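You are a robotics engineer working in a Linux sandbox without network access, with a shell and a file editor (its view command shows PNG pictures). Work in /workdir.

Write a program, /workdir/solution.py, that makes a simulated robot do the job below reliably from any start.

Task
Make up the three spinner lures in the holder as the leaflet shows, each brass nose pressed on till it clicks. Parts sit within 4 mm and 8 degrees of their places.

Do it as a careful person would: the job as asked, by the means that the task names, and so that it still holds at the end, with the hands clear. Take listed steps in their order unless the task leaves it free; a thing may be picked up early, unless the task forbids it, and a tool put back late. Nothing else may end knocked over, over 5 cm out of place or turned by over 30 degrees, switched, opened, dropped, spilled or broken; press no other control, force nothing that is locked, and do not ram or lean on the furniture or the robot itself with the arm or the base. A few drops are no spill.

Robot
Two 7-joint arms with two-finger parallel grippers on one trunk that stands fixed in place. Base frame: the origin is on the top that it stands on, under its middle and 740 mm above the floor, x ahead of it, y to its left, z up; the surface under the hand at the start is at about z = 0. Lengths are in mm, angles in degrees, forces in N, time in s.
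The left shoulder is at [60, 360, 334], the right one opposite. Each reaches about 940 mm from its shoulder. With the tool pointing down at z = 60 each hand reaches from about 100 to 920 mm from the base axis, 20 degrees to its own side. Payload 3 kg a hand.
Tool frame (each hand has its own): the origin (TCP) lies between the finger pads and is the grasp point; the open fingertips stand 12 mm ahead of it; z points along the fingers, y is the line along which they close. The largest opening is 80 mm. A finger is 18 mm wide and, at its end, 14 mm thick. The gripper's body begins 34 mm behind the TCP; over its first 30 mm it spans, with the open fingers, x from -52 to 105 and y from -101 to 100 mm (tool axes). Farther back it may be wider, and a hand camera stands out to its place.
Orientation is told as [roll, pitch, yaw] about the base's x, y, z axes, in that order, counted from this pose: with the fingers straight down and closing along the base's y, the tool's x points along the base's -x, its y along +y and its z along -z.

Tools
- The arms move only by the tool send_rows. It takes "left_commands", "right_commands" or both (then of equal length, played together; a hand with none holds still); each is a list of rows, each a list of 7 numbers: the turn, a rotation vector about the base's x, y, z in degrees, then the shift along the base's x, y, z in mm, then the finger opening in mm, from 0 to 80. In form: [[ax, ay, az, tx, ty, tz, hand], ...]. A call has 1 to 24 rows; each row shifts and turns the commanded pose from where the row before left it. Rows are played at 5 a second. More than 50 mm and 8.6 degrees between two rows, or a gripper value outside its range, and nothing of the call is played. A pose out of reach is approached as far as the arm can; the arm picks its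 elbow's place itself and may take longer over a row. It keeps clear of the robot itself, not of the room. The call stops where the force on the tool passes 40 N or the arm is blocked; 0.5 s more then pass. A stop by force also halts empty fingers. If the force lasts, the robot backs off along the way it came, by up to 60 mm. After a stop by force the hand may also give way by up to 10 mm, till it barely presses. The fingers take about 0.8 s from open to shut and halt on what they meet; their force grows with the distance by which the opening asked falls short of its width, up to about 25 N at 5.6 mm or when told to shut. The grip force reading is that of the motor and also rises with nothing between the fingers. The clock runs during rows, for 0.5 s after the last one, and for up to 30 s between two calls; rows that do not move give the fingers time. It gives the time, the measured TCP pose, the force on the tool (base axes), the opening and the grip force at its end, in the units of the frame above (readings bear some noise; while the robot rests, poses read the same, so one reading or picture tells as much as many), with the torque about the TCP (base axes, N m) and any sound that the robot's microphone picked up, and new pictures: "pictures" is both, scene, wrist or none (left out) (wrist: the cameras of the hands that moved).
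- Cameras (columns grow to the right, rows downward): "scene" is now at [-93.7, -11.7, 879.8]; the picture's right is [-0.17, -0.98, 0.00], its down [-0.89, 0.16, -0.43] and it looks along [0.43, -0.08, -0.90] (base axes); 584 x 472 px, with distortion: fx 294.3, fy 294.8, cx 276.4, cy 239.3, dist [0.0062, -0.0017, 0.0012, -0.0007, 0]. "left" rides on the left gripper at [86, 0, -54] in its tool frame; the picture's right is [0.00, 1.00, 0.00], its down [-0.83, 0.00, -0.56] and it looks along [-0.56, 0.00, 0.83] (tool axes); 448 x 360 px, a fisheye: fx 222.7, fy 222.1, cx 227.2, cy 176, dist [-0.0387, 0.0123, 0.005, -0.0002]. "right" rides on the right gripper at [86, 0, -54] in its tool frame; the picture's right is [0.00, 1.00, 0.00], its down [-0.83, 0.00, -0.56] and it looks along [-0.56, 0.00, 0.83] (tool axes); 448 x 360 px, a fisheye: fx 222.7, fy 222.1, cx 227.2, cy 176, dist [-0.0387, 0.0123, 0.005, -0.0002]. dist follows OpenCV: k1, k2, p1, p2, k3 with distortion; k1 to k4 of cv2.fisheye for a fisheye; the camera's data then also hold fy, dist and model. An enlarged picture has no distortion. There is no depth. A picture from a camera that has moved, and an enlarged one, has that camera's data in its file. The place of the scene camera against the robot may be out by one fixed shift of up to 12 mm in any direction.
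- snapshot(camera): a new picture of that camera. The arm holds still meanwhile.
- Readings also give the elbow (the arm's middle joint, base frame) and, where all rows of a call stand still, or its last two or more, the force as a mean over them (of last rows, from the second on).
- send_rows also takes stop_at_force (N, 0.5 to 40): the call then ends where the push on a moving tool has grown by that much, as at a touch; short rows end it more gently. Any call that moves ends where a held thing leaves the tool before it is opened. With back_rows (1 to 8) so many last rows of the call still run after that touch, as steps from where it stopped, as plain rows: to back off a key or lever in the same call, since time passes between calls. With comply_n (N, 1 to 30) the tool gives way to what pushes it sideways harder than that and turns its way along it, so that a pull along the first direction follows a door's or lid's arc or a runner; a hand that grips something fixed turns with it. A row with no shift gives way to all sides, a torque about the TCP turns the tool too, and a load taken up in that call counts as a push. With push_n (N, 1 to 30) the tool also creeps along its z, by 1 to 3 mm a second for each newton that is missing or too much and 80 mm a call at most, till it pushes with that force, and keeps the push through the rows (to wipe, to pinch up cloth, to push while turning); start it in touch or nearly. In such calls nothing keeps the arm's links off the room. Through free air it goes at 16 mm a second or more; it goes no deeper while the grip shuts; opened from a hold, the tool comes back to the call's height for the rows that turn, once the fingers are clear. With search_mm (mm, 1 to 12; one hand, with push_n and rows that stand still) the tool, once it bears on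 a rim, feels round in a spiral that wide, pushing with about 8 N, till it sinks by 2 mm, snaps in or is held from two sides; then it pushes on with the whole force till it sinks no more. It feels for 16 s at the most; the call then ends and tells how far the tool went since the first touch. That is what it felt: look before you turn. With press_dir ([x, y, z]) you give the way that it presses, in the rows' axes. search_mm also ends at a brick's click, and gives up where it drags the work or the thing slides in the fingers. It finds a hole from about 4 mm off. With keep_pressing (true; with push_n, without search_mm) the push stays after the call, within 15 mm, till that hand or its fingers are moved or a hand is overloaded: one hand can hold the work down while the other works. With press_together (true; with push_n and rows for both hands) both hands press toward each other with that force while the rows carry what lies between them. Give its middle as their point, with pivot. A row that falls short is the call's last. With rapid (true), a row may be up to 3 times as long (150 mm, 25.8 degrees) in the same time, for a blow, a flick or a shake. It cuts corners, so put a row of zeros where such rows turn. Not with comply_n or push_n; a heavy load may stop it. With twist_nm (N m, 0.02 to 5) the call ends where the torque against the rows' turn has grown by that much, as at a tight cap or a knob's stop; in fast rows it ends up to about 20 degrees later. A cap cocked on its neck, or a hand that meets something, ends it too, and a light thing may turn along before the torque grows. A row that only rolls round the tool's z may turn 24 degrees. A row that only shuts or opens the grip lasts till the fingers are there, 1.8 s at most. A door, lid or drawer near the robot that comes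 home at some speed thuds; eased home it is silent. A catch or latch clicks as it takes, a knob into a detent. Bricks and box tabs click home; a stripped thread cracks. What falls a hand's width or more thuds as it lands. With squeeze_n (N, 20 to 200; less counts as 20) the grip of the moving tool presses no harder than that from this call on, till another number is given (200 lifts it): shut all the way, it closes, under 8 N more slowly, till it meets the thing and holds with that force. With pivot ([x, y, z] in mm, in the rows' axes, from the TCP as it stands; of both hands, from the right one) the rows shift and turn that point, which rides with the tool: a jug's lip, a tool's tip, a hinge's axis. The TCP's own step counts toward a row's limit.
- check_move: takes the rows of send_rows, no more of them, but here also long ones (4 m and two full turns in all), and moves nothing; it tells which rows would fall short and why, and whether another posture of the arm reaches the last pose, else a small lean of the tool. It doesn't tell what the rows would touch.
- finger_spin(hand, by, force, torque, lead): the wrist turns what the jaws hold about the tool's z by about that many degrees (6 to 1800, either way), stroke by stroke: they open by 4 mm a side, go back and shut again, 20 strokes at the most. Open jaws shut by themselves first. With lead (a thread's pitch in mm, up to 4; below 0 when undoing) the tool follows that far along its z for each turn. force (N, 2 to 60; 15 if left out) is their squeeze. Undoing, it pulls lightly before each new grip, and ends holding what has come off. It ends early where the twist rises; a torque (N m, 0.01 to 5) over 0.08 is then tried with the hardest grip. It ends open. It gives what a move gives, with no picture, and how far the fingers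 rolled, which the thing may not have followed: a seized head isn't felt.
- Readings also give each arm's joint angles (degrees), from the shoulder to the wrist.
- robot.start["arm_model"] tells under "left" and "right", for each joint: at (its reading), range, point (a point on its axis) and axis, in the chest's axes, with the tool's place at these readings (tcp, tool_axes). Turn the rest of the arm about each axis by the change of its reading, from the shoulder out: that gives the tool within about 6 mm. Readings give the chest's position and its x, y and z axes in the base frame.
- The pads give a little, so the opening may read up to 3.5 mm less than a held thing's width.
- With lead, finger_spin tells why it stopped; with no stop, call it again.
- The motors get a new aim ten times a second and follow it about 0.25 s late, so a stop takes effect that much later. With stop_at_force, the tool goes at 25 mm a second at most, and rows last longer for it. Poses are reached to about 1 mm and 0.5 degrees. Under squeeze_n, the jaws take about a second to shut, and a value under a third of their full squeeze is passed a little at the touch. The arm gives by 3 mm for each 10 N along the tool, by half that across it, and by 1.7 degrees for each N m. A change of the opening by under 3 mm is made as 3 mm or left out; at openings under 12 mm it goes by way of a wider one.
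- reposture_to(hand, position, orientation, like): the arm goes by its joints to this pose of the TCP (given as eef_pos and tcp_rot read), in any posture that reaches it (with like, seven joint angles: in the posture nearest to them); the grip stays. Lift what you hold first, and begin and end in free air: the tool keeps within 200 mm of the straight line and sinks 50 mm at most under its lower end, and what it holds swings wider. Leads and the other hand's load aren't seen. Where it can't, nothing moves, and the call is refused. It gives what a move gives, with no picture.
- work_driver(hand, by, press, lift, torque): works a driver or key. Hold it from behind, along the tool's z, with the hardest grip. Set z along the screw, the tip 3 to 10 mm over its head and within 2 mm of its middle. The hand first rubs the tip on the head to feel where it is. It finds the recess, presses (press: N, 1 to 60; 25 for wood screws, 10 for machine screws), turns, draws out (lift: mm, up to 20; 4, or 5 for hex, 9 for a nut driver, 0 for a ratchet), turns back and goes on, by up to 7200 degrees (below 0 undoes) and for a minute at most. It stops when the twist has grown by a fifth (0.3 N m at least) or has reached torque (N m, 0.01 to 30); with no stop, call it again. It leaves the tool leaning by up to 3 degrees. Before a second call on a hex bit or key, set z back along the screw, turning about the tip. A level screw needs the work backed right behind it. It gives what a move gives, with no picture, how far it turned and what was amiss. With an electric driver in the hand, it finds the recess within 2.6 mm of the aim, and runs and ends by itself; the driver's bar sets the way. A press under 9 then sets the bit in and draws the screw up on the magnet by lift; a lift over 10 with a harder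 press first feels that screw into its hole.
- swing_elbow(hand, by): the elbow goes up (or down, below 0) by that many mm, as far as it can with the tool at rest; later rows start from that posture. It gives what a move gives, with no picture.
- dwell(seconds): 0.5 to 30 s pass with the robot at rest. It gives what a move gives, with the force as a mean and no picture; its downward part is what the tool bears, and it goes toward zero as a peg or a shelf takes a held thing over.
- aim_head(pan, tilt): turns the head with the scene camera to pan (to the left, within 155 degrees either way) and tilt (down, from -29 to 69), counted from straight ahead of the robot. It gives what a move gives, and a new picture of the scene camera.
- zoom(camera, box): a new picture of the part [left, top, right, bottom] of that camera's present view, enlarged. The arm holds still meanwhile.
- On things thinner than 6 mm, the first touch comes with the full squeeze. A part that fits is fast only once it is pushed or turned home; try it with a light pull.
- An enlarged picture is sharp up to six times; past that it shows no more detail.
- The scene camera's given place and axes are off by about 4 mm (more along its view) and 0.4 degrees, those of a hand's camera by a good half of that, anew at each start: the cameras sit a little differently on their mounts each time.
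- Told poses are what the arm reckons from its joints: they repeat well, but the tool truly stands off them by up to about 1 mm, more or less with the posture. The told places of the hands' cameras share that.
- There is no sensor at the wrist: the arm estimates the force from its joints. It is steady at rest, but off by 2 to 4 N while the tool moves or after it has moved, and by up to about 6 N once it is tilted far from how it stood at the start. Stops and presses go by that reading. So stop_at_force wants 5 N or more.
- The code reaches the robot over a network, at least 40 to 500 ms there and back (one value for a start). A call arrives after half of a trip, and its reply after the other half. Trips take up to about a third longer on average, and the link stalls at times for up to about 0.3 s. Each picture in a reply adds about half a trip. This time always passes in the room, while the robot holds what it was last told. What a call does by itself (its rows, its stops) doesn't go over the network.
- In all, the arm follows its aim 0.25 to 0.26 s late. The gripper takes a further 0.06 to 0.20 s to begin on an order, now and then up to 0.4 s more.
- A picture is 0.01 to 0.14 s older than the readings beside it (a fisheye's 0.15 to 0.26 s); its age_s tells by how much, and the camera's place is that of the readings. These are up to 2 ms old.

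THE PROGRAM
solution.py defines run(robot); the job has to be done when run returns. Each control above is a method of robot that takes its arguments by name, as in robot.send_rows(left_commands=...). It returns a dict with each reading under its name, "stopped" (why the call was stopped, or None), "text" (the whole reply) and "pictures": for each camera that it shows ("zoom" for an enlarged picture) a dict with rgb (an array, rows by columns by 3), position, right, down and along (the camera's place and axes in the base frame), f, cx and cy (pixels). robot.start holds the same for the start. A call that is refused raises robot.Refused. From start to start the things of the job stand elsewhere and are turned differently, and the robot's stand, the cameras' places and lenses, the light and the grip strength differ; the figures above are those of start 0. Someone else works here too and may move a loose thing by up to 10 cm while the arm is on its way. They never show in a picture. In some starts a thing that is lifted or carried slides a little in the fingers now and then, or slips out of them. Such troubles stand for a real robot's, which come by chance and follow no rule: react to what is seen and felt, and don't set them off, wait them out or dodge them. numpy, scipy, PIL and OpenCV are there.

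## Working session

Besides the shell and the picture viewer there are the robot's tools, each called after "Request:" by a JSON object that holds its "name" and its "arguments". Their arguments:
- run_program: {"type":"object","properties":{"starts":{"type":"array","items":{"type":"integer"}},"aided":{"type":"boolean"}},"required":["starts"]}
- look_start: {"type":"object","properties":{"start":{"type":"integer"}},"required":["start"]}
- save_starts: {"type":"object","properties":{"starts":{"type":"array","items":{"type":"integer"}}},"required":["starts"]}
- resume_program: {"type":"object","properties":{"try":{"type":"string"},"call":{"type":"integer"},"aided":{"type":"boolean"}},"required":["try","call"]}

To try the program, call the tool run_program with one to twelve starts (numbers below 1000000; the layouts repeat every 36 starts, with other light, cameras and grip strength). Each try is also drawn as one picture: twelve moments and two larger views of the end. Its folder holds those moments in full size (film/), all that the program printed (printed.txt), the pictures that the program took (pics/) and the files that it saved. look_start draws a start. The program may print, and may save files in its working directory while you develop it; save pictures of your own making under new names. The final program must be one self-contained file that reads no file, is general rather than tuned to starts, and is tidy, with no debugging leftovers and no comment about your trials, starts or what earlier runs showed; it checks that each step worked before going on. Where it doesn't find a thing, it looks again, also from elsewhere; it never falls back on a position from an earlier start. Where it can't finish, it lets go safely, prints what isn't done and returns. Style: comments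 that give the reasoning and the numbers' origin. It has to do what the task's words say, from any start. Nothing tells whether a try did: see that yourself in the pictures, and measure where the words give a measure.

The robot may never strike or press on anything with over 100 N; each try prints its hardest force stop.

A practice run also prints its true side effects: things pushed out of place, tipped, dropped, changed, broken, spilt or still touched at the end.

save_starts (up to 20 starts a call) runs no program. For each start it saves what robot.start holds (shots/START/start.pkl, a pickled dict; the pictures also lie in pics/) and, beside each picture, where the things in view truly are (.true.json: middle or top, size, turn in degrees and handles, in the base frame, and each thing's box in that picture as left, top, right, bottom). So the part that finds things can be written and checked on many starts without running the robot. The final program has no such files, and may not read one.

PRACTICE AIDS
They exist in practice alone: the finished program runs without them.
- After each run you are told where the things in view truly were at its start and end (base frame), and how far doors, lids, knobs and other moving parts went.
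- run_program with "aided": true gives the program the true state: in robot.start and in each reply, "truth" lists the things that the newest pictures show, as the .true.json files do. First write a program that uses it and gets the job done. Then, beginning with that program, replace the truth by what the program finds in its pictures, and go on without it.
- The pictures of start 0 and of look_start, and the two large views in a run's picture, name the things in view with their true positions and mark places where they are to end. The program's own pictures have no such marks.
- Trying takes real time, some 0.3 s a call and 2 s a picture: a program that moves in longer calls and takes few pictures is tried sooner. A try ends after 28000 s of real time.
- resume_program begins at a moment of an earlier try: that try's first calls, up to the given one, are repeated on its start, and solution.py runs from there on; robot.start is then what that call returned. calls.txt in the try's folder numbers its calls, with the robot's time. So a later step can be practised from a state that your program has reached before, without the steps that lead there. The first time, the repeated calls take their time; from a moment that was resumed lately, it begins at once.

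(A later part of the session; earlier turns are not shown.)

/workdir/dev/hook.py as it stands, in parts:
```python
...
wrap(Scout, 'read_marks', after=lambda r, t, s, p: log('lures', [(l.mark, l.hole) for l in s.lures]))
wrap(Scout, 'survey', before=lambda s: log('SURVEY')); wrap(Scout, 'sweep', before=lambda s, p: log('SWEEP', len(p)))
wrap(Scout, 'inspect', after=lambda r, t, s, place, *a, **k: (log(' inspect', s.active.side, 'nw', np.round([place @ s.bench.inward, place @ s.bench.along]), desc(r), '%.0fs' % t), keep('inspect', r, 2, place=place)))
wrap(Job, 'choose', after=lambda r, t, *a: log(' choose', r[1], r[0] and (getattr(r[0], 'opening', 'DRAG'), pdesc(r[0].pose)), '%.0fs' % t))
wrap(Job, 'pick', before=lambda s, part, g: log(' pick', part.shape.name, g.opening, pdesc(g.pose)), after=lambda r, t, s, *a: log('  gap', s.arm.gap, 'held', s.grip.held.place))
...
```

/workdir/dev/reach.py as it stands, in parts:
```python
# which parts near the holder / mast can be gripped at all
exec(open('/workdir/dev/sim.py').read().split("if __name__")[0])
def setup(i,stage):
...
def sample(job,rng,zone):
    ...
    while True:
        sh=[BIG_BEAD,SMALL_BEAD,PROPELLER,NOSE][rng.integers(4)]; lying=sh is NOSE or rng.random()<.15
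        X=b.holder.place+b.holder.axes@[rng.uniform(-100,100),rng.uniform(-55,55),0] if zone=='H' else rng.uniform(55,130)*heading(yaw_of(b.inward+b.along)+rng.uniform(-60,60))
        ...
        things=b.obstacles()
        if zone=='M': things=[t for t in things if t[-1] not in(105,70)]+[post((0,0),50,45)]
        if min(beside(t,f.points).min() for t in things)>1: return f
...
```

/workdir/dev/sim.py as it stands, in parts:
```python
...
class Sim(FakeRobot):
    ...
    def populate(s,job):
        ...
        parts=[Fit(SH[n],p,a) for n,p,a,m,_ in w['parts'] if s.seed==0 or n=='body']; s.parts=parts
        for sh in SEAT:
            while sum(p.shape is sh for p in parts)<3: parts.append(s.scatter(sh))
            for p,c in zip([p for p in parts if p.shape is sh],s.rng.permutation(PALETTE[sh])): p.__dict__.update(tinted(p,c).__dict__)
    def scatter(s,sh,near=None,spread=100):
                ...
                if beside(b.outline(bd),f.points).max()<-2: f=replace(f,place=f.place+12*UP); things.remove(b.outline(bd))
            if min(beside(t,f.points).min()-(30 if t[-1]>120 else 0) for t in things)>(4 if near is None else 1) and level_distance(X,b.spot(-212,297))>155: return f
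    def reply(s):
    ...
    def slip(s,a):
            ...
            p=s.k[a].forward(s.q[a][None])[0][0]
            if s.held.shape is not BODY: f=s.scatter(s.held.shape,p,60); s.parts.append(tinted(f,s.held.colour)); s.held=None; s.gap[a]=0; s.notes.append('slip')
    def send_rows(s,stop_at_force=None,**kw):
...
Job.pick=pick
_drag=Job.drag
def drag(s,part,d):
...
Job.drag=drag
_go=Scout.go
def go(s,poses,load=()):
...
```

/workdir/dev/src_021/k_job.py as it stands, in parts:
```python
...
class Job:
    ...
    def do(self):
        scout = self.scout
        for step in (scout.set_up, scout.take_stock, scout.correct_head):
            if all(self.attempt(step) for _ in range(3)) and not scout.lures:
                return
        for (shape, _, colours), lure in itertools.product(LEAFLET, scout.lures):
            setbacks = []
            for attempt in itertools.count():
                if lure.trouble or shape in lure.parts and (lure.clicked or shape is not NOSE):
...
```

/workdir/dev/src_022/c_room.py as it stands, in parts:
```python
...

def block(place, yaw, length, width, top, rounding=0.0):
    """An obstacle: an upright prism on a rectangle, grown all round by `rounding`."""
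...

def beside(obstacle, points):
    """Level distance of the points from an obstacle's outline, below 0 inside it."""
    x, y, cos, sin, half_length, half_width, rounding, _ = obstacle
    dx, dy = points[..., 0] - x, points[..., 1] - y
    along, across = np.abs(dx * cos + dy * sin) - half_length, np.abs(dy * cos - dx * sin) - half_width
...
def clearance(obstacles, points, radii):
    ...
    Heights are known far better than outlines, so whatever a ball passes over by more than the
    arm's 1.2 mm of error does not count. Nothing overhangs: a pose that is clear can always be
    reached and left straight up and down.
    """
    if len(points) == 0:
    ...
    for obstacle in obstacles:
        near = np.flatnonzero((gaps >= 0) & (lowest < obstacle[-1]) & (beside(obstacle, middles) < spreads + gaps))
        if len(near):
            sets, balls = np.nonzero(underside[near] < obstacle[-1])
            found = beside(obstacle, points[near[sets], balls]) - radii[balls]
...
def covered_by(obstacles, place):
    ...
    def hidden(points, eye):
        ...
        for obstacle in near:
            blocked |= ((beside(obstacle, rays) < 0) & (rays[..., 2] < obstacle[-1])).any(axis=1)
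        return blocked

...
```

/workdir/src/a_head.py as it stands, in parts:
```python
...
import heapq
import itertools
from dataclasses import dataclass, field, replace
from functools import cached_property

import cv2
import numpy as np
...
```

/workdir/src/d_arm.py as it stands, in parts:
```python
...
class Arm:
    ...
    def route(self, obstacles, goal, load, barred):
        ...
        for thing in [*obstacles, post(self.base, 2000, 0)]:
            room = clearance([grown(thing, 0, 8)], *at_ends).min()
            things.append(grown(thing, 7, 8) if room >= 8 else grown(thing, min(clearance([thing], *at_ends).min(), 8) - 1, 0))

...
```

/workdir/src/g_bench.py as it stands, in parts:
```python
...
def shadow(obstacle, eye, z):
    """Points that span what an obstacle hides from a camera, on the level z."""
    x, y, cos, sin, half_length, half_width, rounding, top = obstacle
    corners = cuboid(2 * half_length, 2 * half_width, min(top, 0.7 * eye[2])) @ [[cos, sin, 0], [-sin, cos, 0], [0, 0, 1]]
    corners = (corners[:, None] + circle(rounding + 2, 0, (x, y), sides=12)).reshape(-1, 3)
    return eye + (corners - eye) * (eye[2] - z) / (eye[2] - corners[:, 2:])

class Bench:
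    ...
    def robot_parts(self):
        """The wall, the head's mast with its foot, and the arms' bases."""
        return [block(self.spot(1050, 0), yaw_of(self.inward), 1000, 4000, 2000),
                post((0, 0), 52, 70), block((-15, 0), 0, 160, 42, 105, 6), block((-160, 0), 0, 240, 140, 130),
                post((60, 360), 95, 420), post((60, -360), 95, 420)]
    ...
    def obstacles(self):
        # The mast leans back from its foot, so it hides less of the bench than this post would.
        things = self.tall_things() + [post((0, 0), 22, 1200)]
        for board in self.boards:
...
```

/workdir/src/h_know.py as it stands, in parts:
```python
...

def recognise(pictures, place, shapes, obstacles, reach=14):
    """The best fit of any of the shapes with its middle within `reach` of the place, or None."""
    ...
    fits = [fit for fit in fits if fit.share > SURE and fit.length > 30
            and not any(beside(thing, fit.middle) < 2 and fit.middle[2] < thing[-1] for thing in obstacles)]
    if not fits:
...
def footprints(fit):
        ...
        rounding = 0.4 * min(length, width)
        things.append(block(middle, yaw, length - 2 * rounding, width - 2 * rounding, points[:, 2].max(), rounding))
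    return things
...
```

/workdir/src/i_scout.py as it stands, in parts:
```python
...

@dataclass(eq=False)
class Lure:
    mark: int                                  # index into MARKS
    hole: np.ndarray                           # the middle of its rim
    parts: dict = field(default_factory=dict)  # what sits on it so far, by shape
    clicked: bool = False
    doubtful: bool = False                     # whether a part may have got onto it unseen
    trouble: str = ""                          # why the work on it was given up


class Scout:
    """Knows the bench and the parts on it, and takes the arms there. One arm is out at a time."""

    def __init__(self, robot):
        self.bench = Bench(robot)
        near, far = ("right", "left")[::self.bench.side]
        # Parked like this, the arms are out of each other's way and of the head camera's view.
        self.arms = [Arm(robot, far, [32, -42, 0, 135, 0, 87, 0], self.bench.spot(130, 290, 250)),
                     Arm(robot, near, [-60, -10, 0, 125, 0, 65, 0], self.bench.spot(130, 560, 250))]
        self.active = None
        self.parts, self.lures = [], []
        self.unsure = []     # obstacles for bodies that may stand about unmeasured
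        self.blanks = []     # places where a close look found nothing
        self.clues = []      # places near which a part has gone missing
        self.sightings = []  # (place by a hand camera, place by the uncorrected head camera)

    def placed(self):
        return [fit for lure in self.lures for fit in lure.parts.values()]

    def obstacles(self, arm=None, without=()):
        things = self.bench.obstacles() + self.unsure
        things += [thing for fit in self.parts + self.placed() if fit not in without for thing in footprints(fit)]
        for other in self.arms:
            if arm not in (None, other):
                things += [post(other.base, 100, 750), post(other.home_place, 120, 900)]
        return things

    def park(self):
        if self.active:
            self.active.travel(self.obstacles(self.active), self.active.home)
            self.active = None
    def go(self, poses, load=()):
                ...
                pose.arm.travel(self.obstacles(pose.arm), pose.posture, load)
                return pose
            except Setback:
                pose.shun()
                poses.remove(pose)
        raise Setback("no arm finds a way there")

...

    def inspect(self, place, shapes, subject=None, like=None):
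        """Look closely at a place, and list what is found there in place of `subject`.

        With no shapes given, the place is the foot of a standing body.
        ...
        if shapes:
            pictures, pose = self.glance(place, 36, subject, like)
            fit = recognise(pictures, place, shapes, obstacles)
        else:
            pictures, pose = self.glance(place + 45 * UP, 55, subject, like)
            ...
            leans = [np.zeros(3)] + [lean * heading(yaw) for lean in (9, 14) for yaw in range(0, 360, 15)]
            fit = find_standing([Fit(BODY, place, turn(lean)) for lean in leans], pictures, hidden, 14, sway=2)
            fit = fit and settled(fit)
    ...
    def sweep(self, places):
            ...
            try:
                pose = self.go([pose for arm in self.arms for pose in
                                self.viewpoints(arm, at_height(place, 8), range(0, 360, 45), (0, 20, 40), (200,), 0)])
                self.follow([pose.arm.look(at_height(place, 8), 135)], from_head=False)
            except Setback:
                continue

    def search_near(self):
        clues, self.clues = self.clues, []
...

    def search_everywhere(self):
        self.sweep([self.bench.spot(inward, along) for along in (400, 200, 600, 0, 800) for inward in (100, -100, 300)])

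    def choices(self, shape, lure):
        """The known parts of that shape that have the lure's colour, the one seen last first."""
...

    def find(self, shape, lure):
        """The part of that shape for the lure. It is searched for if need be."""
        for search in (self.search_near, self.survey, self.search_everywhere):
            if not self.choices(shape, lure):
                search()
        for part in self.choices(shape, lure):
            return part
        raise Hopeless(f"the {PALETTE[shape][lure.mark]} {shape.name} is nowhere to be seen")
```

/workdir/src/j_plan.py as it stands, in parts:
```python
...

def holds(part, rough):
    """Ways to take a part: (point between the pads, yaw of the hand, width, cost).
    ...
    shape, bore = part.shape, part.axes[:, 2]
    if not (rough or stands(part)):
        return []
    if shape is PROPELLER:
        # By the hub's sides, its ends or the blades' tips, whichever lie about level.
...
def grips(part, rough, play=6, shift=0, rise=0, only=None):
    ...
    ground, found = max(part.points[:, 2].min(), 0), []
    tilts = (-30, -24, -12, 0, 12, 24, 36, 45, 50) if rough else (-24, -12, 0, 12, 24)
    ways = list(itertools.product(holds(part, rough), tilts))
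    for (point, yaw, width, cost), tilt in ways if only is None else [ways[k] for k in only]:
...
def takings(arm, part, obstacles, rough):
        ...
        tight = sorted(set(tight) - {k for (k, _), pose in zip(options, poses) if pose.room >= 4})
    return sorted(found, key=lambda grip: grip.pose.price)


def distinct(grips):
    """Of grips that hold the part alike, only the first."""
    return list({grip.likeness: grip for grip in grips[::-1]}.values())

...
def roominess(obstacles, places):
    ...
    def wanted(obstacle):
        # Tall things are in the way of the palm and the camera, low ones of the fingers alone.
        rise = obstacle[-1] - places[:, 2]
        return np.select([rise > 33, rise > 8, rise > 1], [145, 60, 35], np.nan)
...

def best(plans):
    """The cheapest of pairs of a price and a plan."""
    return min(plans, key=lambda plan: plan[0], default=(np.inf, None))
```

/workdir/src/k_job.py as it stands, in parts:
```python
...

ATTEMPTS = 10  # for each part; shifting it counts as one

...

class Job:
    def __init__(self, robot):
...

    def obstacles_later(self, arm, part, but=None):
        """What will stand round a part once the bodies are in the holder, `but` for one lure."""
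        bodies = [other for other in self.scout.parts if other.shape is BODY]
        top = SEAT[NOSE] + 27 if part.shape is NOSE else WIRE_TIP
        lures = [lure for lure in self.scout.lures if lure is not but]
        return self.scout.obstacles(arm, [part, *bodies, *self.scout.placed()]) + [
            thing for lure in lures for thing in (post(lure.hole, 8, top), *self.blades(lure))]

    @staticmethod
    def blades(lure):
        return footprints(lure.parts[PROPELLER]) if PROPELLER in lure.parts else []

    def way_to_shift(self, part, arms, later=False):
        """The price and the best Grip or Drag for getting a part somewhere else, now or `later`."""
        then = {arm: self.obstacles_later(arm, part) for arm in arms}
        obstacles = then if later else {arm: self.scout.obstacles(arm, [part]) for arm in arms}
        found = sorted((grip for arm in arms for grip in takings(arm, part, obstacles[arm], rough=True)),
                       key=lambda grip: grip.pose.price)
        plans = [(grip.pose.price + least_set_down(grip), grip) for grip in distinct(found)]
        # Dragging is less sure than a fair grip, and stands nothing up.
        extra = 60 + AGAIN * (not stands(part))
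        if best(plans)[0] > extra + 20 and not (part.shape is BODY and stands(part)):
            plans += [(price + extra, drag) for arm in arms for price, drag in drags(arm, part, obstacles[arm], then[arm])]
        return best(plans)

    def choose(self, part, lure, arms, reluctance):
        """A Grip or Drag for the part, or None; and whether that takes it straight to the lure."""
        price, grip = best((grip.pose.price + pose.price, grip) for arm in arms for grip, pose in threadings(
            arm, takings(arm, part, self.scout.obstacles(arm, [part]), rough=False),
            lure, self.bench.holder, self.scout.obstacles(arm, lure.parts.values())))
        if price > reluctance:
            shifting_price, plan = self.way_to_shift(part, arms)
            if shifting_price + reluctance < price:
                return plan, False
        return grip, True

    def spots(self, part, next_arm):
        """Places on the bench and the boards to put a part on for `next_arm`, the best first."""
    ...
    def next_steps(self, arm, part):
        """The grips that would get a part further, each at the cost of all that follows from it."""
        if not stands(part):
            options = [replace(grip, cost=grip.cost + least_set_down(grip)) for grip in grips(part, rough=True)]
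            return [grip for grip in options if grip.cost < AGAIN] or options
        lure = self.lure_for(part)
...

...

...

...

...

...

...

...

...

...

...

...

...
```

View /workdir/v/m.png

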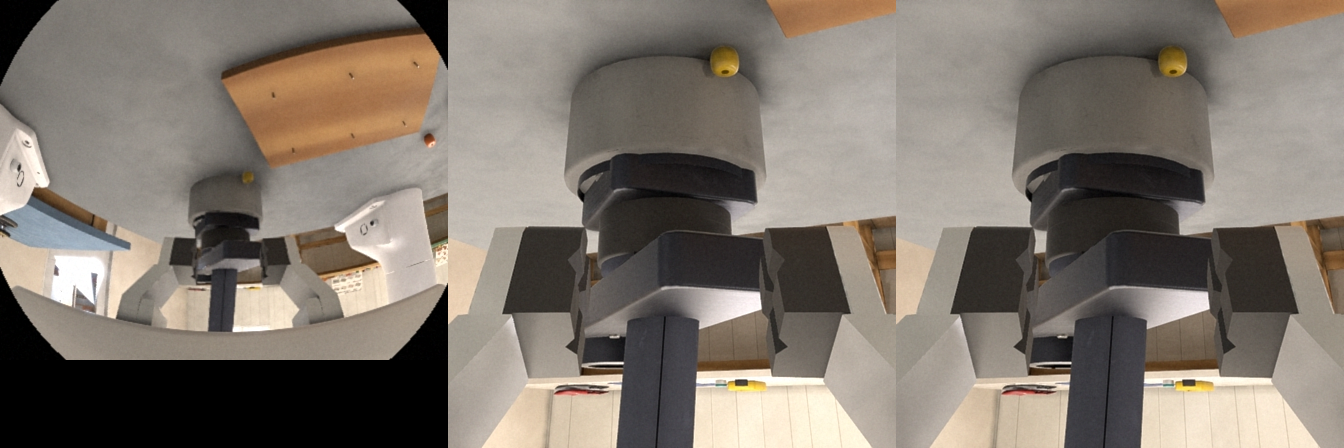

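```bash
cd /workdir; cp -r src dev/src_024; cat > /tmp/e1.py <<'E'
exec(open('/workdir/dev/ed.py').read())
sub('a_head.py',("from functools import cached_property\n","from functools import cached_property\nfrom typing import NamedTuple\n"))
between('c_room.py','def block(','def beside(','''class Obstacle(NamedTuple):
    """An upright prism on a rectangle, grown all round by `rounding`."""
    x: float
    y: float
    cos: float
    sin: float
    half_length: float
    half_width: float
    top: float
    rounding: float
    bottom: float

    def grown(self, wider, taller):
        return self._replace(rounding=self.rounding + wider, top=self.top + taller)

    def holds(self, points, margin=0):
        return (beside(self, points) < margin) & (points[..., 2] > self.bottom) & (points[..., 2] < self.top)


def block(place, yaw, length, width, top, rounding=0, bottom=0):
    return Obstacle(*map(float, (*place[:2], *heading(yaw)[:2], length / 2, width / 2, top, rounding, bottom)))


def post(place, radius, top):
    return block(place, 0, 0, 0, top, radius)


''')
sub('c_room.py',
("    x, y, cos, sin, half_length, half_width, rounding, _ = obstacle\n","    x, y, cos, sin, half_length, half_width, _, rounding, _ = obstacle\n"),
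("""    arm's 1.2 mm of error does not count. Nothing overhangs: a pose that is clear can always be
    reached and left straight up and down.
""","""    arm's 1.2 mm of error does not count. What it passes under does, so that a pose that is clear
    can always be reached and left straight up and down.
"""),
("(lowest < obstacle[-1])","(lowest < obstacle.top)"),("underside[near] < obstacle[-1]","underside[near] < obstacle.top"),
("            blocked |= ((beside(obstacle, rays) < 0) & (rays[..., 2] < obstacle[-1])).any(axis=1)\n","            blocked |= obstacle.holds(rays).any(axis=1)\n"))
sub('d_arm.py',("clearance([grown(thing, 0, 8)], *at_ends)","clearance([thing.grown(0, 8)], *at_ends)"),
("things.append(grown(thing, 7, 8) if room >= 8 else grown(thing, min(clearance([thing], *at_ends).min(), 8) - 1, 0))",
 "things.append(thing.grown(7, 8) if room >= 8 else thing.grown(min(clearance([thing], *at_ends).min(), 8) - 1, 0))"))
sub('g_bench.py',
("""    x, y, cos, sin, half_length, half_width, rounding, top = obstacle
    corners = cuboid(2 * half_length, 2 * half_width, min(top, 0.7 * eye[2])) @ [[cos, sin, 0], [-sin, cos, 0], [0, 0, 1]]
    corners = (corners[:, None] + circle(rounding + 2, 0, (x, y), sides=12)).reshape(-1, 3)
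""","""    x, y, cos, sin, half_length, half_width, top, rounding, bottom = obstacle
    corners = cuboid(2 * half_length, 2 * half_width, top - bottom) @ [[cos, sin, 0], [-sin, cos, 0], [0, 0, 1]]
    corners = (corners[:, None] + circle(rounding + 2, bottom, (x, y), sides=12)).reshape(-1, 3)
    corners[:, 2] = np.minimum(corners[:, 2], 0.7 * eye[2])
"""),
('''"""The wall, the head's mast with its foot, and the arms' bases."""''','''"""The wall, the foot of the head's mast with the bar that overhangs it, and the arms' bases."""'''),
("post((0, 0), 52, 70), block((-15, 0), 0, 160, 42, 105, 6), block(","post((0, 0), 49.5, 80), block((-15, 0), 0, 160, 42, 105, 6, bottom=76), block("),
("        return self.tall_things() if False else 0\n","") if False else ("        # The mast leans back from its foot, so it hides less of the bench than this post would.\n","        # The mast itself hides none of the bench from the head, which sits behind it.\n"))
sub('h_know.py',
("            and not any(beside(thing, fit.middle) < 2 and fit.middle[2] < thing[-1] for thing in obstacles)]","            and not any(thing.holds(fit.middle, 2) for thing in obstacles)]"),
("        things.append(block(middle, yaw, length - 2 * rounding, width - 2 * rounding, points[:, 2].max(), rounding))",
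 "        things.append(block(middle, yaw, length - 2 * rounding, width - 2 * rounding, points[:, 2].max(), rounding, points[:, 2].min()))"))
sub('i_scout.py',
("""                return pose
            except Setback:
""","""                return pose
            except Slipped:
                raise
            except Setback:
"""),
('''    def inspect(self, place, shapes, subject=None, like=None):
        """Look closely at a place, and list what is found there in place of `subject`.
''','''    def inspect(self, place, shapes, subject=None, like=None, reach=14):
        """Look closely at a place, and list what is found within `reach` in place of `subject`.
'''),
("""            pictures, pose = self.glance(place, 36, subject, like)
            fit = recognise(pictures, place, shapes, obstacles)
""","""            pictures, pose = self.glance(place, reach + 22, subject, like)
            fit = recognise(pictures, place, shapes, obstacles, reach)
"""),
("for turn_ in","for turn_ in") if False else ("pictures, hidden, 14, sway=2)","pictures, hidden, reach, sway=2)"),
("range(0, 360, 45), (0, 20, 40), (200,), 0)])","range(0, 360, 45), (-25, 0, 20, 40), (200,), 0)])"))
sub('h_know.py',("def recognise(pictures, place, shapes, obstacles, reach=14):","def recognise(pictures, place, shapes, obstacles, reach):"))
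between('i_scout.py','    def search_everywhere(','    def choices(','''    def search_hiding_places(self):
        """Look under the mast's bar and behind the holder and the rack, then on top of these two."""
        stands = self.bench.holder, self.bench.rack
        self.sweep([(58, 0), (0, -65 * self.bench.side)] + [stand.place + y * stand.axes[:, 1] for stand in stands for y in (-33, 33)])
        for stand, x in itertools.product(stands, (-60, -20, 20, 60)):
            if self.missing():
                with suppress(Setback):
                    self.inspect(stand.place + stand.axes @ [x, 0, 26], self.missing(), reach=28)

    def search_everywhere(self):
        self.sweep([self.bench.spot(inward, along) for along in (400, 200, 600, 0, 800) for inward in (100, -100, 300)])

''')
sub('i_scout.py',("(self.search_near, self.survey, self.search_everywhere)","(self.search_near, self.survey, self.search_hiding_places, self.search_everywhere)"),
("""            try:
                pose = self.go([pose for arm in self.arms for pose in
                                self.viewpoints(arm, at_height(place, 8), range(0, 360, 45), (-25, 0, 20, 40), (200,), 0)])
                self.follow([pose.arm.look(at_height(place, 8), 135)], from_head=False)
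            except Setback:
                continue
""","""            with suppress(Setback):
                pose = self.go([pose for arm in self.arms for pose in
                                self.viewpoints(arm, at_height(place, 8), range(0, 360, 45), (-25, 0, 20, 40), (200,), 0)])
                self.follow([pose.arm.look(at_height(place, 8), 135)], from_head=False)
"""))
sub('a_head.py',("import itertools\n","import itertools\nfrom contextlib import suppress\n"))

# planning
sub('j_plan.py',
("""    if not (rough or stands(part)):
        return []
""","""    if not (rough or ready(part)):
        return []
"""),
("""def holds(part, rough):""",'''def ready(part):
    """Whether a part can be threaded from where it is. A body is long enough to be turned up in the air."""
    return stands(part) or part.shape is BODY


def holds(part, rough):'''),
("    tilts = (-30, -24, -12, 0, 12, 24, 36, 45, 50) if rough else (-24, -12, 0, 12, 24)\n",
 "    tilts = (-30, -24, -12, 0, 12, 24, 36, 45, 50) if rough else (-24, -12, 0, 12, 24) if stands(part) else (45, 50)\n"),
("""    return sorted(found, key=lambda grip: grip.pose.price)


def distinct""","""    if found:
        # Nothing else may lie between the fingers.
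        shut = hand_balls(*map(np.array, zip(*((grip.pose.place, grip.pose.axes, min(grip.width, 11)) for grip in found))))
        found = itertools.compress(found, clearance(obstacles, *shut) > 0)
    return sorted(found, key=lambda grip: grip.pose.price)


def distinct"""),
("rise = obstacle[-1] - places[:, 2]","rise = obstacle.top - places[:, 2]"))
between('j_plan.py','@dataclass(eq=False)\nclass Drag:','def best(plans)','''@dataclass(eq=False)
class Shove:
    """A part that leaves no room for a grip is pushed out sideways."""
    pose: Pose          # in which the stroke begins
    stroke: np.ndarray  # of the hand
    shift: np.ndarray   # of the part


def escapes(part, obstacles, obstacles_then):
    """For each way that a part is free to slide: the shift that gains it the most room, and its cost."""
    ground, lengths = part.points[:, 2].min(), np.arange(0, 91, 6.0)
    near = [thing for thing in obstacles if thing.top > ground + 1 > thing.bottom - 20 and beside(thing, part.middle) < 120]
    for yaw in YAWS:
        shifts = np.outer(lengths, heading(yaw))
        costs = 120 * (1 - roominess(obstacles_then, at_height(part.middle, ground) + shifts)) + 0.15 * lengths
        for thing in near:
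            # It may slide along what it touches, but not into it.
            gaps = beside(thing, part.points + shifts[:, None]).min(axis=1)
            costs[np.minimum.accumulate(gaps) < min(gaps[0] - 1, 1)] = np.inf
        costs[lengths < 30] = np.inf
        if np.isfinite(costs.min()):
            yield shifts[costs.argmin()], costs.min()


def shoves(arm, part, obstacles, obstacles_then, paddle=None):
    """The arm's ways to push a part to where there will be more room, with their prices.

    It pushes with the side of its shut fingertips or, to reach in under something, with a body
    that it holds nearly level in the grip `paddle`.
    """
    pusher = box_skin((-9, 9), (-14, 14), (0, 12), 3, 0)[:, :3]
    if paddle:
        pusher = paddle.held.place + lathed(*((z, 6.9) for z in range(0, 40, 4))) @ paddle.held.axes.T
    ground, moves, shifts = max(part.points[:, 2].min(), 0), [], []
    for (shift, cost), side, tilt in itertools.product(escapes(part, obstacles, obstacles_then), (90, -90),
                                                       (36, 45, 50) if paddle else (-24, 0, 24, 45)):
        way, axes = unit(shift), tool_axes(yaw_of(shift) + side, tilt)
        across, points = np.cross(UP, way), pusher @ axes.T
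        lowest = points[:, 2].min()
        edge = points[points[:, 2] < lowest + 7] @ across
        # The pusher passes 2 above the ground, and meets the part with its middle if there is room.
        meeting = at_height(part.middle, ground + 2 - lowest) + way * (((part.points - part.middle) @ way).min() - (points @ way).max())
        for share in (0, -0.35, 0.35, -0.65, 0.65):
            place = meeting - across * (edge.max() + edge.min() + share * np.ptp(edge)) / 2
            moves.append((0, place, axes, LIFT, cost + 40 * abs(share) + 0.2 * abs(tilt)))
            shifts.append(shift)
    low = [thing for thing in obstacles if thing.bottom < ground + 30]
    strokes = []
    for pose, shift in sorted(zip(rated(arm, obstacles, moves), shifts), key=lambda pair: pair[0].price)[:150]:
        # Only the ends of the stroke have to be free from above.
        for run_up in (5, 25, 50) if np.isfinite(pose.cost) else ():
            places = np.linspace(pose.place - run_up * unit(shift), pose.place + shift, 12)
            points = places[:, None] + pusher @ pose.axes.T
            if min(clearance(low, points, 0).min(), clearance(obstacles, points[[0, -1]], 0).min() - 2) > 1:
                strokes.append((pose, shift, places))
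                break
    stages = rated(arm, obstacles, [(0, place, pose.axes, LIFT, 0) for pose, _, places in strokes for place in places])
    return [(pose.price + 0.5 * max(stage.price for stage in stages[12 * k:12 * k + 12]), Shove(stages[12 * k], places[-1] - places[0], shift))
            for k, (pose, shift, places) in enumerate(strokes)]


''')
sub('j_plan.py',('''    """The cheapest of pairs of a price and a plan."""
    return min(plans, key=lambda plan: plan[0], default=(np.inf, None))''','''    """The cheapest of pairs of a price and a plan."""
    return min([(np.inf, None), *plans], key=lambda plan: plan[0])'''))
E
python /tmp/e1.py && echo ok
```

```text
ok
```

```bash
cd /workdir; cat > /tmp/e2.py <<'E'
exec(open('/workdir/dev/ed.py').read())
between('k_job.py','ATTEMPTS = 10','class Job:','''ATTEMPTS = 14  # for each part; shifting it counts as one

# Where to feel for the way in. A bore or a hole takes what is within 1 to 1.3 mm of its middle;
# pictures are least sure along the line of sight, which is the first coordinate here.
PECKS = [radius * heading(yaw) for radius, yaws in ((0, (0, 0)), (1.6, (0, 180, 60, 240, 120, 300)), (3.2, (0, 180))) for yaw in yaws]


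''')
between('k_job.py','    def obstacles_later(','    def choose(','''    def obstacles_later(self, arm, part, but=None):
        """What will stand round a part when its turn comes, `but` for one lure."""
        scout, holder = self.scout, self.bench.holder
        things = scout.obstacles(arm, [part, *(other for other in scout.parts if other.shape is BODY), *scout.placed()])
        for lure in scout.lures:
            if lure is not but:
                things.append(post(lure.hole, 8, SEAT[NOSE] + 27 if part.shape is NOSE else WIRE_TIP))
                if SEAT[part.shape] >= SEAT[PROPELLER]:
                    things += footprints(lure.parts.get(PROPELLER, Fit(PROPELLER, at_height(lure.hole, SEAT[PROPELLER]), holder.axes)))
        return things

    def way_to_shift(self, part, arms, later=False):
        """The price and the best Grip or Shove for getting a part somewhere else, now or `later`."""
        then = {arm: self.obstacles_later(arm, part) for arm in arms}
        obstacles = then if later else {arm: self.scout.obstacles(arm, [part]) for arm in arms}
        found = sorted((grip for arm in arms for grip in takings(arm, part, obstacles[arm], rough=True)),
                       key=lambda grip: grip.pose.price)
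        plans = [(grip.pose.price + least_set_down(grip), grip) for grip in distinct(found)]
        # A shove is less sure than a fair grip, and stands nothing up.
        extra = 30 + AGAIN * (not stands(part))
        if best(plans)[0] > extra + 80 and not (part.shape is BODY and stands(part)):
            plans += [(price + extra, shove) for arm in arms for price, shove in shoves(arm, part, obstacles[arm], then[arm])]
        return best(plans)

    def way_to_thread(self, part, lure, arms, suitable=lambda grip: True):
        """The price and the best Grip that takes a part straight to the lure."""
        return best((grip.pose.price + pose.price, grip) for arm in arms for grip, pose in threadings(
            arm, filter(suitable, takings(arm, part, self.scout.obstacles(arm, [part]), rough=False)),
            lure, self.bench.holder, self.scout.obstacles(arm, lure.parts.values())))

''')
between('k_job.py','    def choose(','    def spots(','''    def choose(self, part, lure, arms, reluctance):
        """A Grip or Shove for the part, or None; and whether that takes it straight to the lure."""
        price, grip = self.way_to_thread(part, lure, arms)
        if price > reluctance:
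            shifting_price, plan = self.way_to_shift(part, arms)
            if shifting_price + reluctance < price:
                return plan, False
        return grip, True

''')
sub('j_plan.py',("    return list({grip.likeness: grip for grip in grips[::-1]}.values())","    return list({grip.likeness: grip for grip in list(grips)[::-1]}.values())"))
sub('k_job.py',("""        if not stands(part):
            options = [replace(grip, cost=grip.cost + least_set_down(grip)) for grip in grips(part, rough=True)]
            return [grip for grip in options if grip.cost < AGAIN] or options
""","""        if not ready(part):
            options = [replace(grip, cost=grip.cost + least_set_down(grip)) for grip in grips(part, rough=True) if grip.cost < AGAIN]
            return sorted(options, key=lambda grip: grip.cost)[:24]
"""),
("        options, costs = grips(part, rough=False), {}\n","        options, costs = [grip for grip in grips(part, rough=False) if grip.cost < AGAIN], {}\n"))
between('k_job.py','    def check_hold(','    def let_go(','''    def check_hold(self, square=True):
        """The opening tells whether the part is still there, and whether it is still `square` to the pads."""
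        name, width = self.grip.held.shape.name, self.grip.width
        if self.arm.gap < 0.6:
            raise Slipped(f"the {name} is not in the fingers")
        if square and abs(self.arm.gap - width) > 2.5:
            raise Setback(f"the {name} has turned in the fingers")

    def come_down(self, pose):
        """Lower the hand into a pose, unless it meets something."""
        arm = pose.arm
        if not (arm.move(pose.place + 8 * UP, pose.axes, step=5, touch=8) and arm.move(pose.place, step=2, touch=7)):
            pose.shun()
            raise Setback(f"the {arm.side} hand met something on its way down")
        arm.trim(pose.place)

    def pick(self, part, grip):
        arm, pose = grip.pose.arm, grip.pose
        self.scout.go([pose])
        arm.set_fingers(grip.opening)
        self.come_down(pose)
        arm.set_fingers(0)
        if not 0.6 < arm.gap < grip.opening - 2:
            pose.shun()
            arm.set_fingers(grip.opening)
            raise Setback(f"the fingers missed the {part.shape.name}")
        # Closing centres the part between the pads.
        held = part.seen_from(arm.place, arm.axes)
        self.grip = replace(grip, held=replace(held, place=held.place + [0, grip.held.middle[1] - held.middle[1], 0]))
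        self.scout.parts.remove(part)
        try:
            if not arm.move(pose.place + LIFT * UP, step=5, touch=15):
                self.scout.parts.append(self.let_go(pose.place[2] + LIFT))
                raise Setback(f"the {part.shape.name} does not come free")
            self.check_hold(square=False)
        except Setback:
            pose.shun()
            raise

''')
sub('k_job.py',("""        scout, arm, grip = self.scout, self.arm, self.grip
        for lure in scout.lures:
            lure.doubtful = False
""","""        scout, arm, grip = self.scout, self.arm, self.grip
        self.check_hold(square=False)
        for lure in scout.lures:
            lure.doubtful = False
"""),
("""        if arm.gap < 0.6:
            self.check_hold()
        if arm.move(pose.place + 12""","""        self.check_hold(square=False)
        if arm.move(pose.place + 12"""))
between('k_job.py','    def drag(','    def look_in_hand(','''    def shove(self, part, shove):
        scout, arm, pose = self.scout, shove.pose.arm, shove.pose
        scout.go([pose], self.grip.load if self.grip else ())
        arm.set_fingers(0)
        self.come_down(pose)
        pose.shun()  # should the part stay where it is, the next try is to go differently
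        if arm.move(arm.aim + shove.stroke, step=4, touch=8):
            scout.parts.remove(part)
            scout.parts.append(replace(part, place=part.place + shove.shift))
            arm.move(arm.aim - 3 * unit(shove.stroke))
        else:
            arm.move(pose.place, step=5)
        arm.move(arm.aim + LIFT * UP, step=10)

''')
between('k_job.py',"        sway = 0.7 if held.shape is BODY else 4\n","        if fit.share > SURE:\n            self.grip.held",'''        sway = 0.7 if held.shape is BODY else 4
        fits = []
        for k in (0, -1, 1, -2, 2, -3, 3, -4, 4):
            guess = held.carried(arm.place, turn(k * 2.5 * sway * frame[:, 1]) @ arm.axes)
            fits.append(refine(scan([guess], pictures, shifts, 0.5, hidden)[0], pictures, (0.4, 1.5, 3), (0.7, sway, 3), frame, hidden=hidden))
        # Nor does it tell much of a swing between the pads, so that counts only if it fits much better.
        fit = max(fits, key=lambda fit: fit.share + (0.2 if held.shape is BODY else 0.08) * (fit is fits[0]))
''')
sub('k_job.py',("""            hole = find_hole(lure.hole, self.arm.look_twice(lure.hole, 30, 20))
            return hole and hole.place
""","""            hole = find_hole(lure.hole, self.arm.look_twice(lure.hole, 30, 20))
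            return hole.place if hole else lure.hole
"""))
between('k_job.py',"        shape = grip.held.shape\n        plans = threadings","        arm.move(at_height(arm.aim, release - mouth[2])",'''        shape = grip.held.shape
        self.check_hold()
        plans = threadings(arm, [grip], lure, self.bench.holder, scout.obstacles(arm, lure.parts.values()))
        pose = scout.go([pose for _, pose in plans], grip.load)
        hover = pose.place + pose.rise * UP
        release = grip.held.carried(pose.place, pose.axes).place[2]
        self.check_hold()
        lure.doubtful = True
        arm.heard.clear()
        for peck in PECKS:
            # A miss may push the wire aside or the part up, so both are measured each time.
            entry = self.find_entry(lure)
            arm.move(hover, pose.axes)
            self.check_hold()
            part = self.look_in_hand()
            if entry is None or part.tilt > 12:
                pose.shun()
                raise Setback("the wire is not to be seen" if entry is None else f"the {shape.name} has turned in the fingers")
            axes = turn(part.tilt * unit(np.cross(part.axes[:, 2], UP))) @ pose.axes if part.tilt > 3 else pose.axes
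            mouth = axes @ grip.held.place
            above = entry + turn((yaw_of(axes[:, 1]) - 90) * UP) @ peck + 3.5 * UP - mouth
            arm.move(above, axes, step=5)
            arm.trim(above)
            self.check_hold()
            if arm.move(arm.aim - 10 * UP, step=1, touch=5.5):
                break
            arm.move(at_height(arm.aim, above[2] + HOVER), pose.axes, step=5)
        else:
            pose.shun()
            raise Setback(f"the {shape.name} does not go on")
''')
between('k_job.py','    def recover(','    def make_room(','''    # The steps

    def carry_out(self, part, plan):
        if isinstance(plan, Shove):
            self.shove(part, plan)
        else:
            self.pick(part, plan)
            self.put_down()

    def shift(self, part, plan):
        """Get a part out of the way."""
        print(f"moving the {part.colour} {part.shape.name} to where there is more room")
        part = self.scout.remeasure(part, plan.pose)
        _, plan = self.way_to_shift(part, [plan.pose.arm])
        if plan is None:
            raise Setback(f"no room to take the {part.shape.name}")
        self.carry_out(part, plan)
        self.scout.remeasure(self.scout.parts[-1])

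    def sweep_out(self, part):
        """Sweep a part out from where the fingers do not reach, with a body on its way to the holder."""
        scout, plans = self.scout, []
        for arm, body in itertools.product(scout.arms, [body for body in scout.parts if body.shape is BODY]):
            # Taken with the camera low, the body lies flattest once the hand is tilted the other way.
            price, grip = self.way_to_thread(body, self.lure_for(body), [arm], lambda grip: grip.tilt == -24)
            if grip:
                more, shove = best(shoves(arm, part, scout.obstacles(arm, [part]), self.obstacles_later(arm, part), grip))
                plans.append((price + more, (body, grip, shove)))
        _, plan = best(plans)
        if plan is None:
            raise Hopeless(f"the {part.colour} {part.shape.name} is out of the hands' reach")
        print(f"sweeping the {part.colour} {part.shape.name} out into the open")
        body, grip, shove = plan
        body = scout.remeasure(body, grip.pose)
        _, grip = self.way_to_thread(body, self.lure_for(body), [grip.pose.arm], lambda grip: grip.tilt == -24)
        if grip:
            self.pick(body, grip)
            self.shove(part, shove)
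            self.thread(self.lure_for(body))
            scout.remeasure(scout.parts[-1])

    def prepare(self):
        """Move the parts that the wires would make hard to get at, then those at the foot of the mast."""
        scout, left = self.scout, []
        for _ in range(ATTEMPTS):
            for search in (scout.search_near, scout.search_hiding_places, scout.search_everywhere):
                if scout.missing() and (search == scout.search_near or search not in left):
                    self.attempt(search)
                    left.append(search)
            parts = [part for part in scout.parts if part.shape is not BODY and part not in left]
            by_holder = [part for part in parts if beside(self.bench.outline(self.bench.holder), part.middle) < 110]
            by_mast = [part for part in parts if np.hypot(*part.middle[:2]) < 140]
            if not by_holder + by_mast:
                return
            part = (by_holder + by_mast)[0]
            later = self.way_to_shift(part, scout.arms, later=True)[0] if by_holder else np.inf
            now, plan = self.way_to_shift(part, scout.arms) if later > 45 else (np.inf, None)
            if not by_holder and now > 2.5 * AGAIN and not isinstance(self.attempt(self.sweep_out, part), Hopeless):
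                continue
            if now + 15 < later:
                self.attempt(self.shift, part, plan)
            else:
                left.append(part)

''')
sub('k_job.py',("""        raise Setback(f"no room to take the {part.colour} {part.shape.name}")""","""        raise Hopeless(f"no room to take the {part.colour} {part.shape.name}")"""))
between('k_job.py','    def attempt(','    def do(','''    def attempt(self, action, *arguments):
        """Run a step with an empty hand. After a setback, get the hand clear and return the setback."""
        try:
            if self.grip:
                self.put_down()
            action(*arguments)
        except Setback as setback:
            print(setback)
            if isinstance(setback, Slipped):
                self.grip = None
                self.scout.clues.append(self.arm.place)
            if self.arm and self.arm.place[2] < 135:
                with suppress(Setback):
                    self.arm.move(self.arm.place + LIFT * UP, self.arm.axes, step=10)
            return setback

''')
sub('k_job.py',("scout.correct_head, self.clear_holder)","scout.correct_head, self.prepare)"))
between('k_job.py','def run(robot):',None,'''    def finish(self):
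        """Leave the hands empty and out of the way."""
        if all(self.attempt(self.scout.park) for _ in range(3)) and self.grip:
            # There is no way to a better place, so the part is set down on what lies below it.
            with suppress(Setback):
                self.arm.move(at_height(self.arm.place, 0), self.arm.axes, step=2, touch=6)
                self.let_go(200)


def run(robot):
    job = Job(robot)
    job.do()
    job.finish()
    for lure in job.scout.lures:
        print(f"The {MARKS[lure.mark]} lure is " + (f"not done: {lure.trouble}." if lure.trouble else "done."))
    if not job.scout.lures:
        print("No lure is done: the holder could not be measured.")
''')
sub('k_job.py',("in place\")\n\n\n    def finish","in place\")\n\n    def finish"))
E
python /tmp/e2.py && ./mk.sh && cat dev/lib.py | head -40
```

```text
import pickle,sys,glob,time,json,os
sys.path.insert(0,'/workdir/dev')
import numpy as np
from mont import mont
np.set_printoptions(precision=2,suppress=True,linewidth=170)
exec(''.join(open(f).read() for f in sorted(glob.glob('/workdir/src/*.py')))); exec(open('/workdir/dev/ov.py').read())
def dec(d):
    p=object.__new__(Picture); p.rgb=cv2.imdecode(d['png'],1); p.eye,p.axes,p.focal,p.centre=d['eye'],d['axes'],d['focal'],d['centre']; p.fisheye=False; p.edge_maps={}; return p
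class FakeRobot:
    Refused=RuntimeError
    def __init__(s,start): s.start=dict(start); s.start['pictures']={k:dict(rgb=np.zeros((360,448,3),np.uint8),position=[0,0,0],right=[1,0,0],down=[0,1,0],along=[0,0,1],f=222,cx=224,cy=180) for k in('left','right')}
def loadrun(d,cls=None):
    D=pickle.load(open(d+'/data.pkl','rb')); r=FakeRobot(D['start']); b=(cls or Bench)(r)
    b.tiles=[dec(t) for t in D['tiles']]; b.holder=Fit(HOLDER,*D['holder']); b.rack=Fit(RACK,*D['rack']); b.boards=[Fit(BOARD,*x) for x in D['boards']]; b.leaflet=D['leaf']
    return D,r,b
```

```bash
cd /workdir; cat > /tmp/e3.py <<'E'
exec(open('/workdir/dev/ed.py').read())
sub('k_job.py',("""            for search in (scout.search_near, scout.search_hiding_places, scout.search_everywhere):
                if scout.missing() and (search == scout.search_near or search not in left):
                    self.attempt(search)
                    left.append(search)
""","""            if scout.clues:
                self.attempt(scout.search, scout.missing)
"""),
("""        if arm.move(arm.aim + shove.stroke, step=4, touch=8):
            scout.parts.remove(part)
            scout.parts.append(replace(part, place=part.place + shove.shift))
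            arm.move(arm.aim - 3 * unit(shove.stroke))
        else:
            arm.move(pose.place, step=5)
        arm.move(arm.aim + LIFT * UP, step=10)
""","""        through = arm.move(arm.aim + shove.stroke, step=4, touch=8)
        scout.parts.remove(part)
        scout.parts.append(replace(part, place=part.place + through * shove.shift))
        arm.move(arm.aim - 3 * unit(shove.stroke) if through else pose.place, step=5)
        arm.move(arm.aim + LIFT * UP, step=10)
"""),
("""        for step in (scout.set_up, scout.take_stock, scout.correct_head, self.prepare):
            if all(self.attempt(step) for _ in range(3)) and not scout.lures:
                return
""","""        for step in (scout.set_up, scout.take_stock, scout.correct_head):
            if all(self.attempt(step) for _ in range(3)) and not scout.lures:
                return
        self.attempt(scout.search, scout.missing)
        self.prepare()
"""))
between('i_scout.py','    def find(self, shape, lure)',None,'''    def find(self, shape, lure):
        """The part of that shape for the lure. It is searched for if need be."""
        def wanting():
            return not self.choices(shape, lure)

        for part in [part for part in self.parts if part.shape is shape and shape not in self.missing()]:
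            if wanting():
                self.remeasure(part)  # its colour may have been misread
        self.search(wanting)
        if wanting():
            raise Hopeless(f"the {PALETTE[shape][lure.mark]} {shape.name} is nowhere to be seen")
        return self.choices(shape, lure)[0]


''')
sub('i_scout.py',("    def choices(self, shape, lure):",'''    def search(self, wanting):
        """Look further and further afield for as long as wanting() holds."""
        for stage in (self.search_near, self.survey, self.search_hiding_places, self.search_everywhere):
            if wanting():
                stage()

    def choices(self, shape, lure):'''))
import re
s=open('/workdir/dev/hook.py').read()
s=s.replace("getattr(r[0], 'opening', 'DRAG')","getattr(r[0], 'opening', 'SHOVE')")
s=re.sub(r"wrap\(Job, 'drag'.*\n","""wrap(Job, 'shove', before=lambda s, part, d: log(' shove', desc(part), 'by', d.shift, 'stroke', d.stroke, 'paddle' if s.grip else '', pdesc(d.pose)), after=lambda r, t, s, *a: log('  shoved to', s.scout.parts[-1].middle))
wrap(Job, 'way_to_shift', after=lambda r, t, s, part, arms, later=False: log(' shift?', part.shape.name, part.middle, 'later' * later, '%.0f' % r[0], type(r[1]).__name__, '%.0fs' % t))
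""",s)
s=s.replace("wrap(Scout, 'survey', before","wrap(Scout, 'search_hiding_places', before=lambda s: log('HIDING', [x.name for x in s.missing()])); wrap(Scout, 'survey', before")
open('/workdir/dev/hook.py','w').write(s)
s=open('/workdir/dev/sim.py').read()
i=s.index('_drag=Job.drag'); j=s.index('_go=Scout.go')
s=s[:i]+'''_shove=Job.shove
def shove(s,part,d):
    R.want=None; say('shove',part.shape.name,nw(part.middle),'by',nw(d.shift),'stroke',nw(d.stroke),pdesc(d.pose)); R.notes.append('%s %s %s %.0f r%.1f'%('paddle' if s.grip else 'shove',part.shape.name,nw(part.middle),d.pose.cost,d.pose.room))
    _shove(s,part,d)
    f=min(R.parts,key=lambda f:level_distance(f.middle,part.middle)); f.place=f.place+d.shift; f.place[2]+=s.bench.ground(f.middle)-f.points[:,2].min()
Job.shove=shove
'''+s[j:]
s=s.replace("(30 if t[-1]>120 else 0)","(30 if t.top>120 else 0)").replace("reach=14):\n    c=","reach=14):\n    c=")
s=s.replace("            if s.held.shape is not BODY: f=s.scatter","            if 1: f=s.scatter").replace("lying=sh is NOSE or","lying=sh in (NOSE,BODY) or")
s=s.replace("        for sh in SEAT:\n            while","""        if os.environ.get('MAST'):
            rng=s.rng; sh=[BIG_BEAD,SMALL_BEAD,PROPELLER,NOSE][rng.integers(4)]; parts[:]=[p for p in parts if p.shape is not sh]; b_=b
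            while True:
                f=Fit(sh,rng.uniform(55,125)*heading(yaw_of(b.along)+rng.uniform(-70,70)),turn(rng.uniform(0,360)*UP)@turn([0,90*(sh is NOSE),0])); f=replace(f,place=f.place-f.points[:,2].min()*UP)
                if min(beside(t,f.points).min() for t in b.obstacles() if not t.bottom)>1: parts.append(f); s.notes.append('MAST %s %s'%(sh.name,np.round(f.middle[:2]))); break
        for sh in SEAT:
            while""")
open('/workdir/dev/sim.py','w').write(s)
s=open('/workdir/dev/reach.py').read()
s=s.replace("things=[t for t in things if t[-1] not in(105,70)]+[post((0,0),50,45)]","things=[t for t in things if not t.bottom]")
open('/workdir/dev/reach.py','w').write(s)
E
python /tmp/e3.py && ./mk.sh; nproc; for i in 0 1 2 3; do (MAST=1 OMP_NUM_THREADS=1 timeout 560 python dev/sim.py $i:$((i+1)) $((i+4)):$((i+5)) > /tmp/s$i.txt 2>&1 &) ; done; sleep 200; cat /tmp/s?.txt
```

```text
2
```

```bash
sleep 330; cat /tmp/s?.txt; ps aux | grep sim.py | head -5
```

```text
0 1 FAIL calls 962 pics 233 picks 16 cpu 131 MB 143 | MAST small bead [ -10. -121.]; the yellow small bead is nowhere to be seen x2
4 5 OK  calls 743 pics 149 picks 21 cpu 99 MB 143 | MAST propeller [76. 82.]; moving the gold propeller to where there is more room; dear propeller [ -4 111] 80 r10.8; dear big bead [310 522] 73 r5.5; dear small bead [-65 408] 71 r15.0
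1 2 OK  calls 843 pics 161 picks 25 cpu 151 MB 184 | MAST nose [85.  4.]; moving the red big bead to where there is more room; dear big bead [186 346] 73 r2.3; sweeping the brass nose out into the open; paddle nose [63 57] 8 r15.0; moving the black small bead to where there is more room; dear small bead [ 11 100] 86 r5.3; dear nose [-35 359] 83 r6.3
5 6 OK  calls 745 pics 149 picks 20 cpu 103 MB 184 | MAST small bead [71. 35.]; sweeping the black small bead out into the open; paddle small bead [25 75] 9 r15.0; moving the black small bead to where there is more room; dear small bead [-53 120] 76 r6.3
2 3 FAIL calls 1077 pics 248 picks 19 cpu 173 MB 148 | MAST nose [-6. 66.]; moving the pink big bead to where there is more room; dear nose [291 177] 71 r1.7; no arm finds a way there; the brass nose is nowhere to be seen x2
6 7 OK  calls 754 pics 149 picks 20 cpu 102 MB 176 | MAST nose [86. 10.]; moving the red big bead to where there is more room; sweeping the brass nose out into the open; paddle nose [68 54] 8 r15.0; dear propeller [-31 437] 61 r5.9
3 4 FAIL calls 526 pics 105 picks 12 cpu 173 MB 149 | MAST propeller [84. 34.]; moving the brass nose to where there is more room; moving the gold propeller to where there is more room; sweeping the gold propeller out into the open; paddle propeller [83 36] 9 r15.0; no arm finds a way there x28
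7 8 OK  calls 771 pics 155 picks 22 cpu 105 MB 179 | MAST propeller [  42. -117.]; moving the white small bead to where there is more room; dear small bead [126 455] 67 r7.5; moving the gold propeller to where there is more room; dear propeller [-53 112] 140 r1.8; moving the brass nose to where there is more room; dear nose [ 26 132] 86 r4.2; dear nose [ 56 143] 63 r4.7
agent    23705  0.0  0.0   4320  2660 ?        S    11:02   0:00 grep sim.py
```

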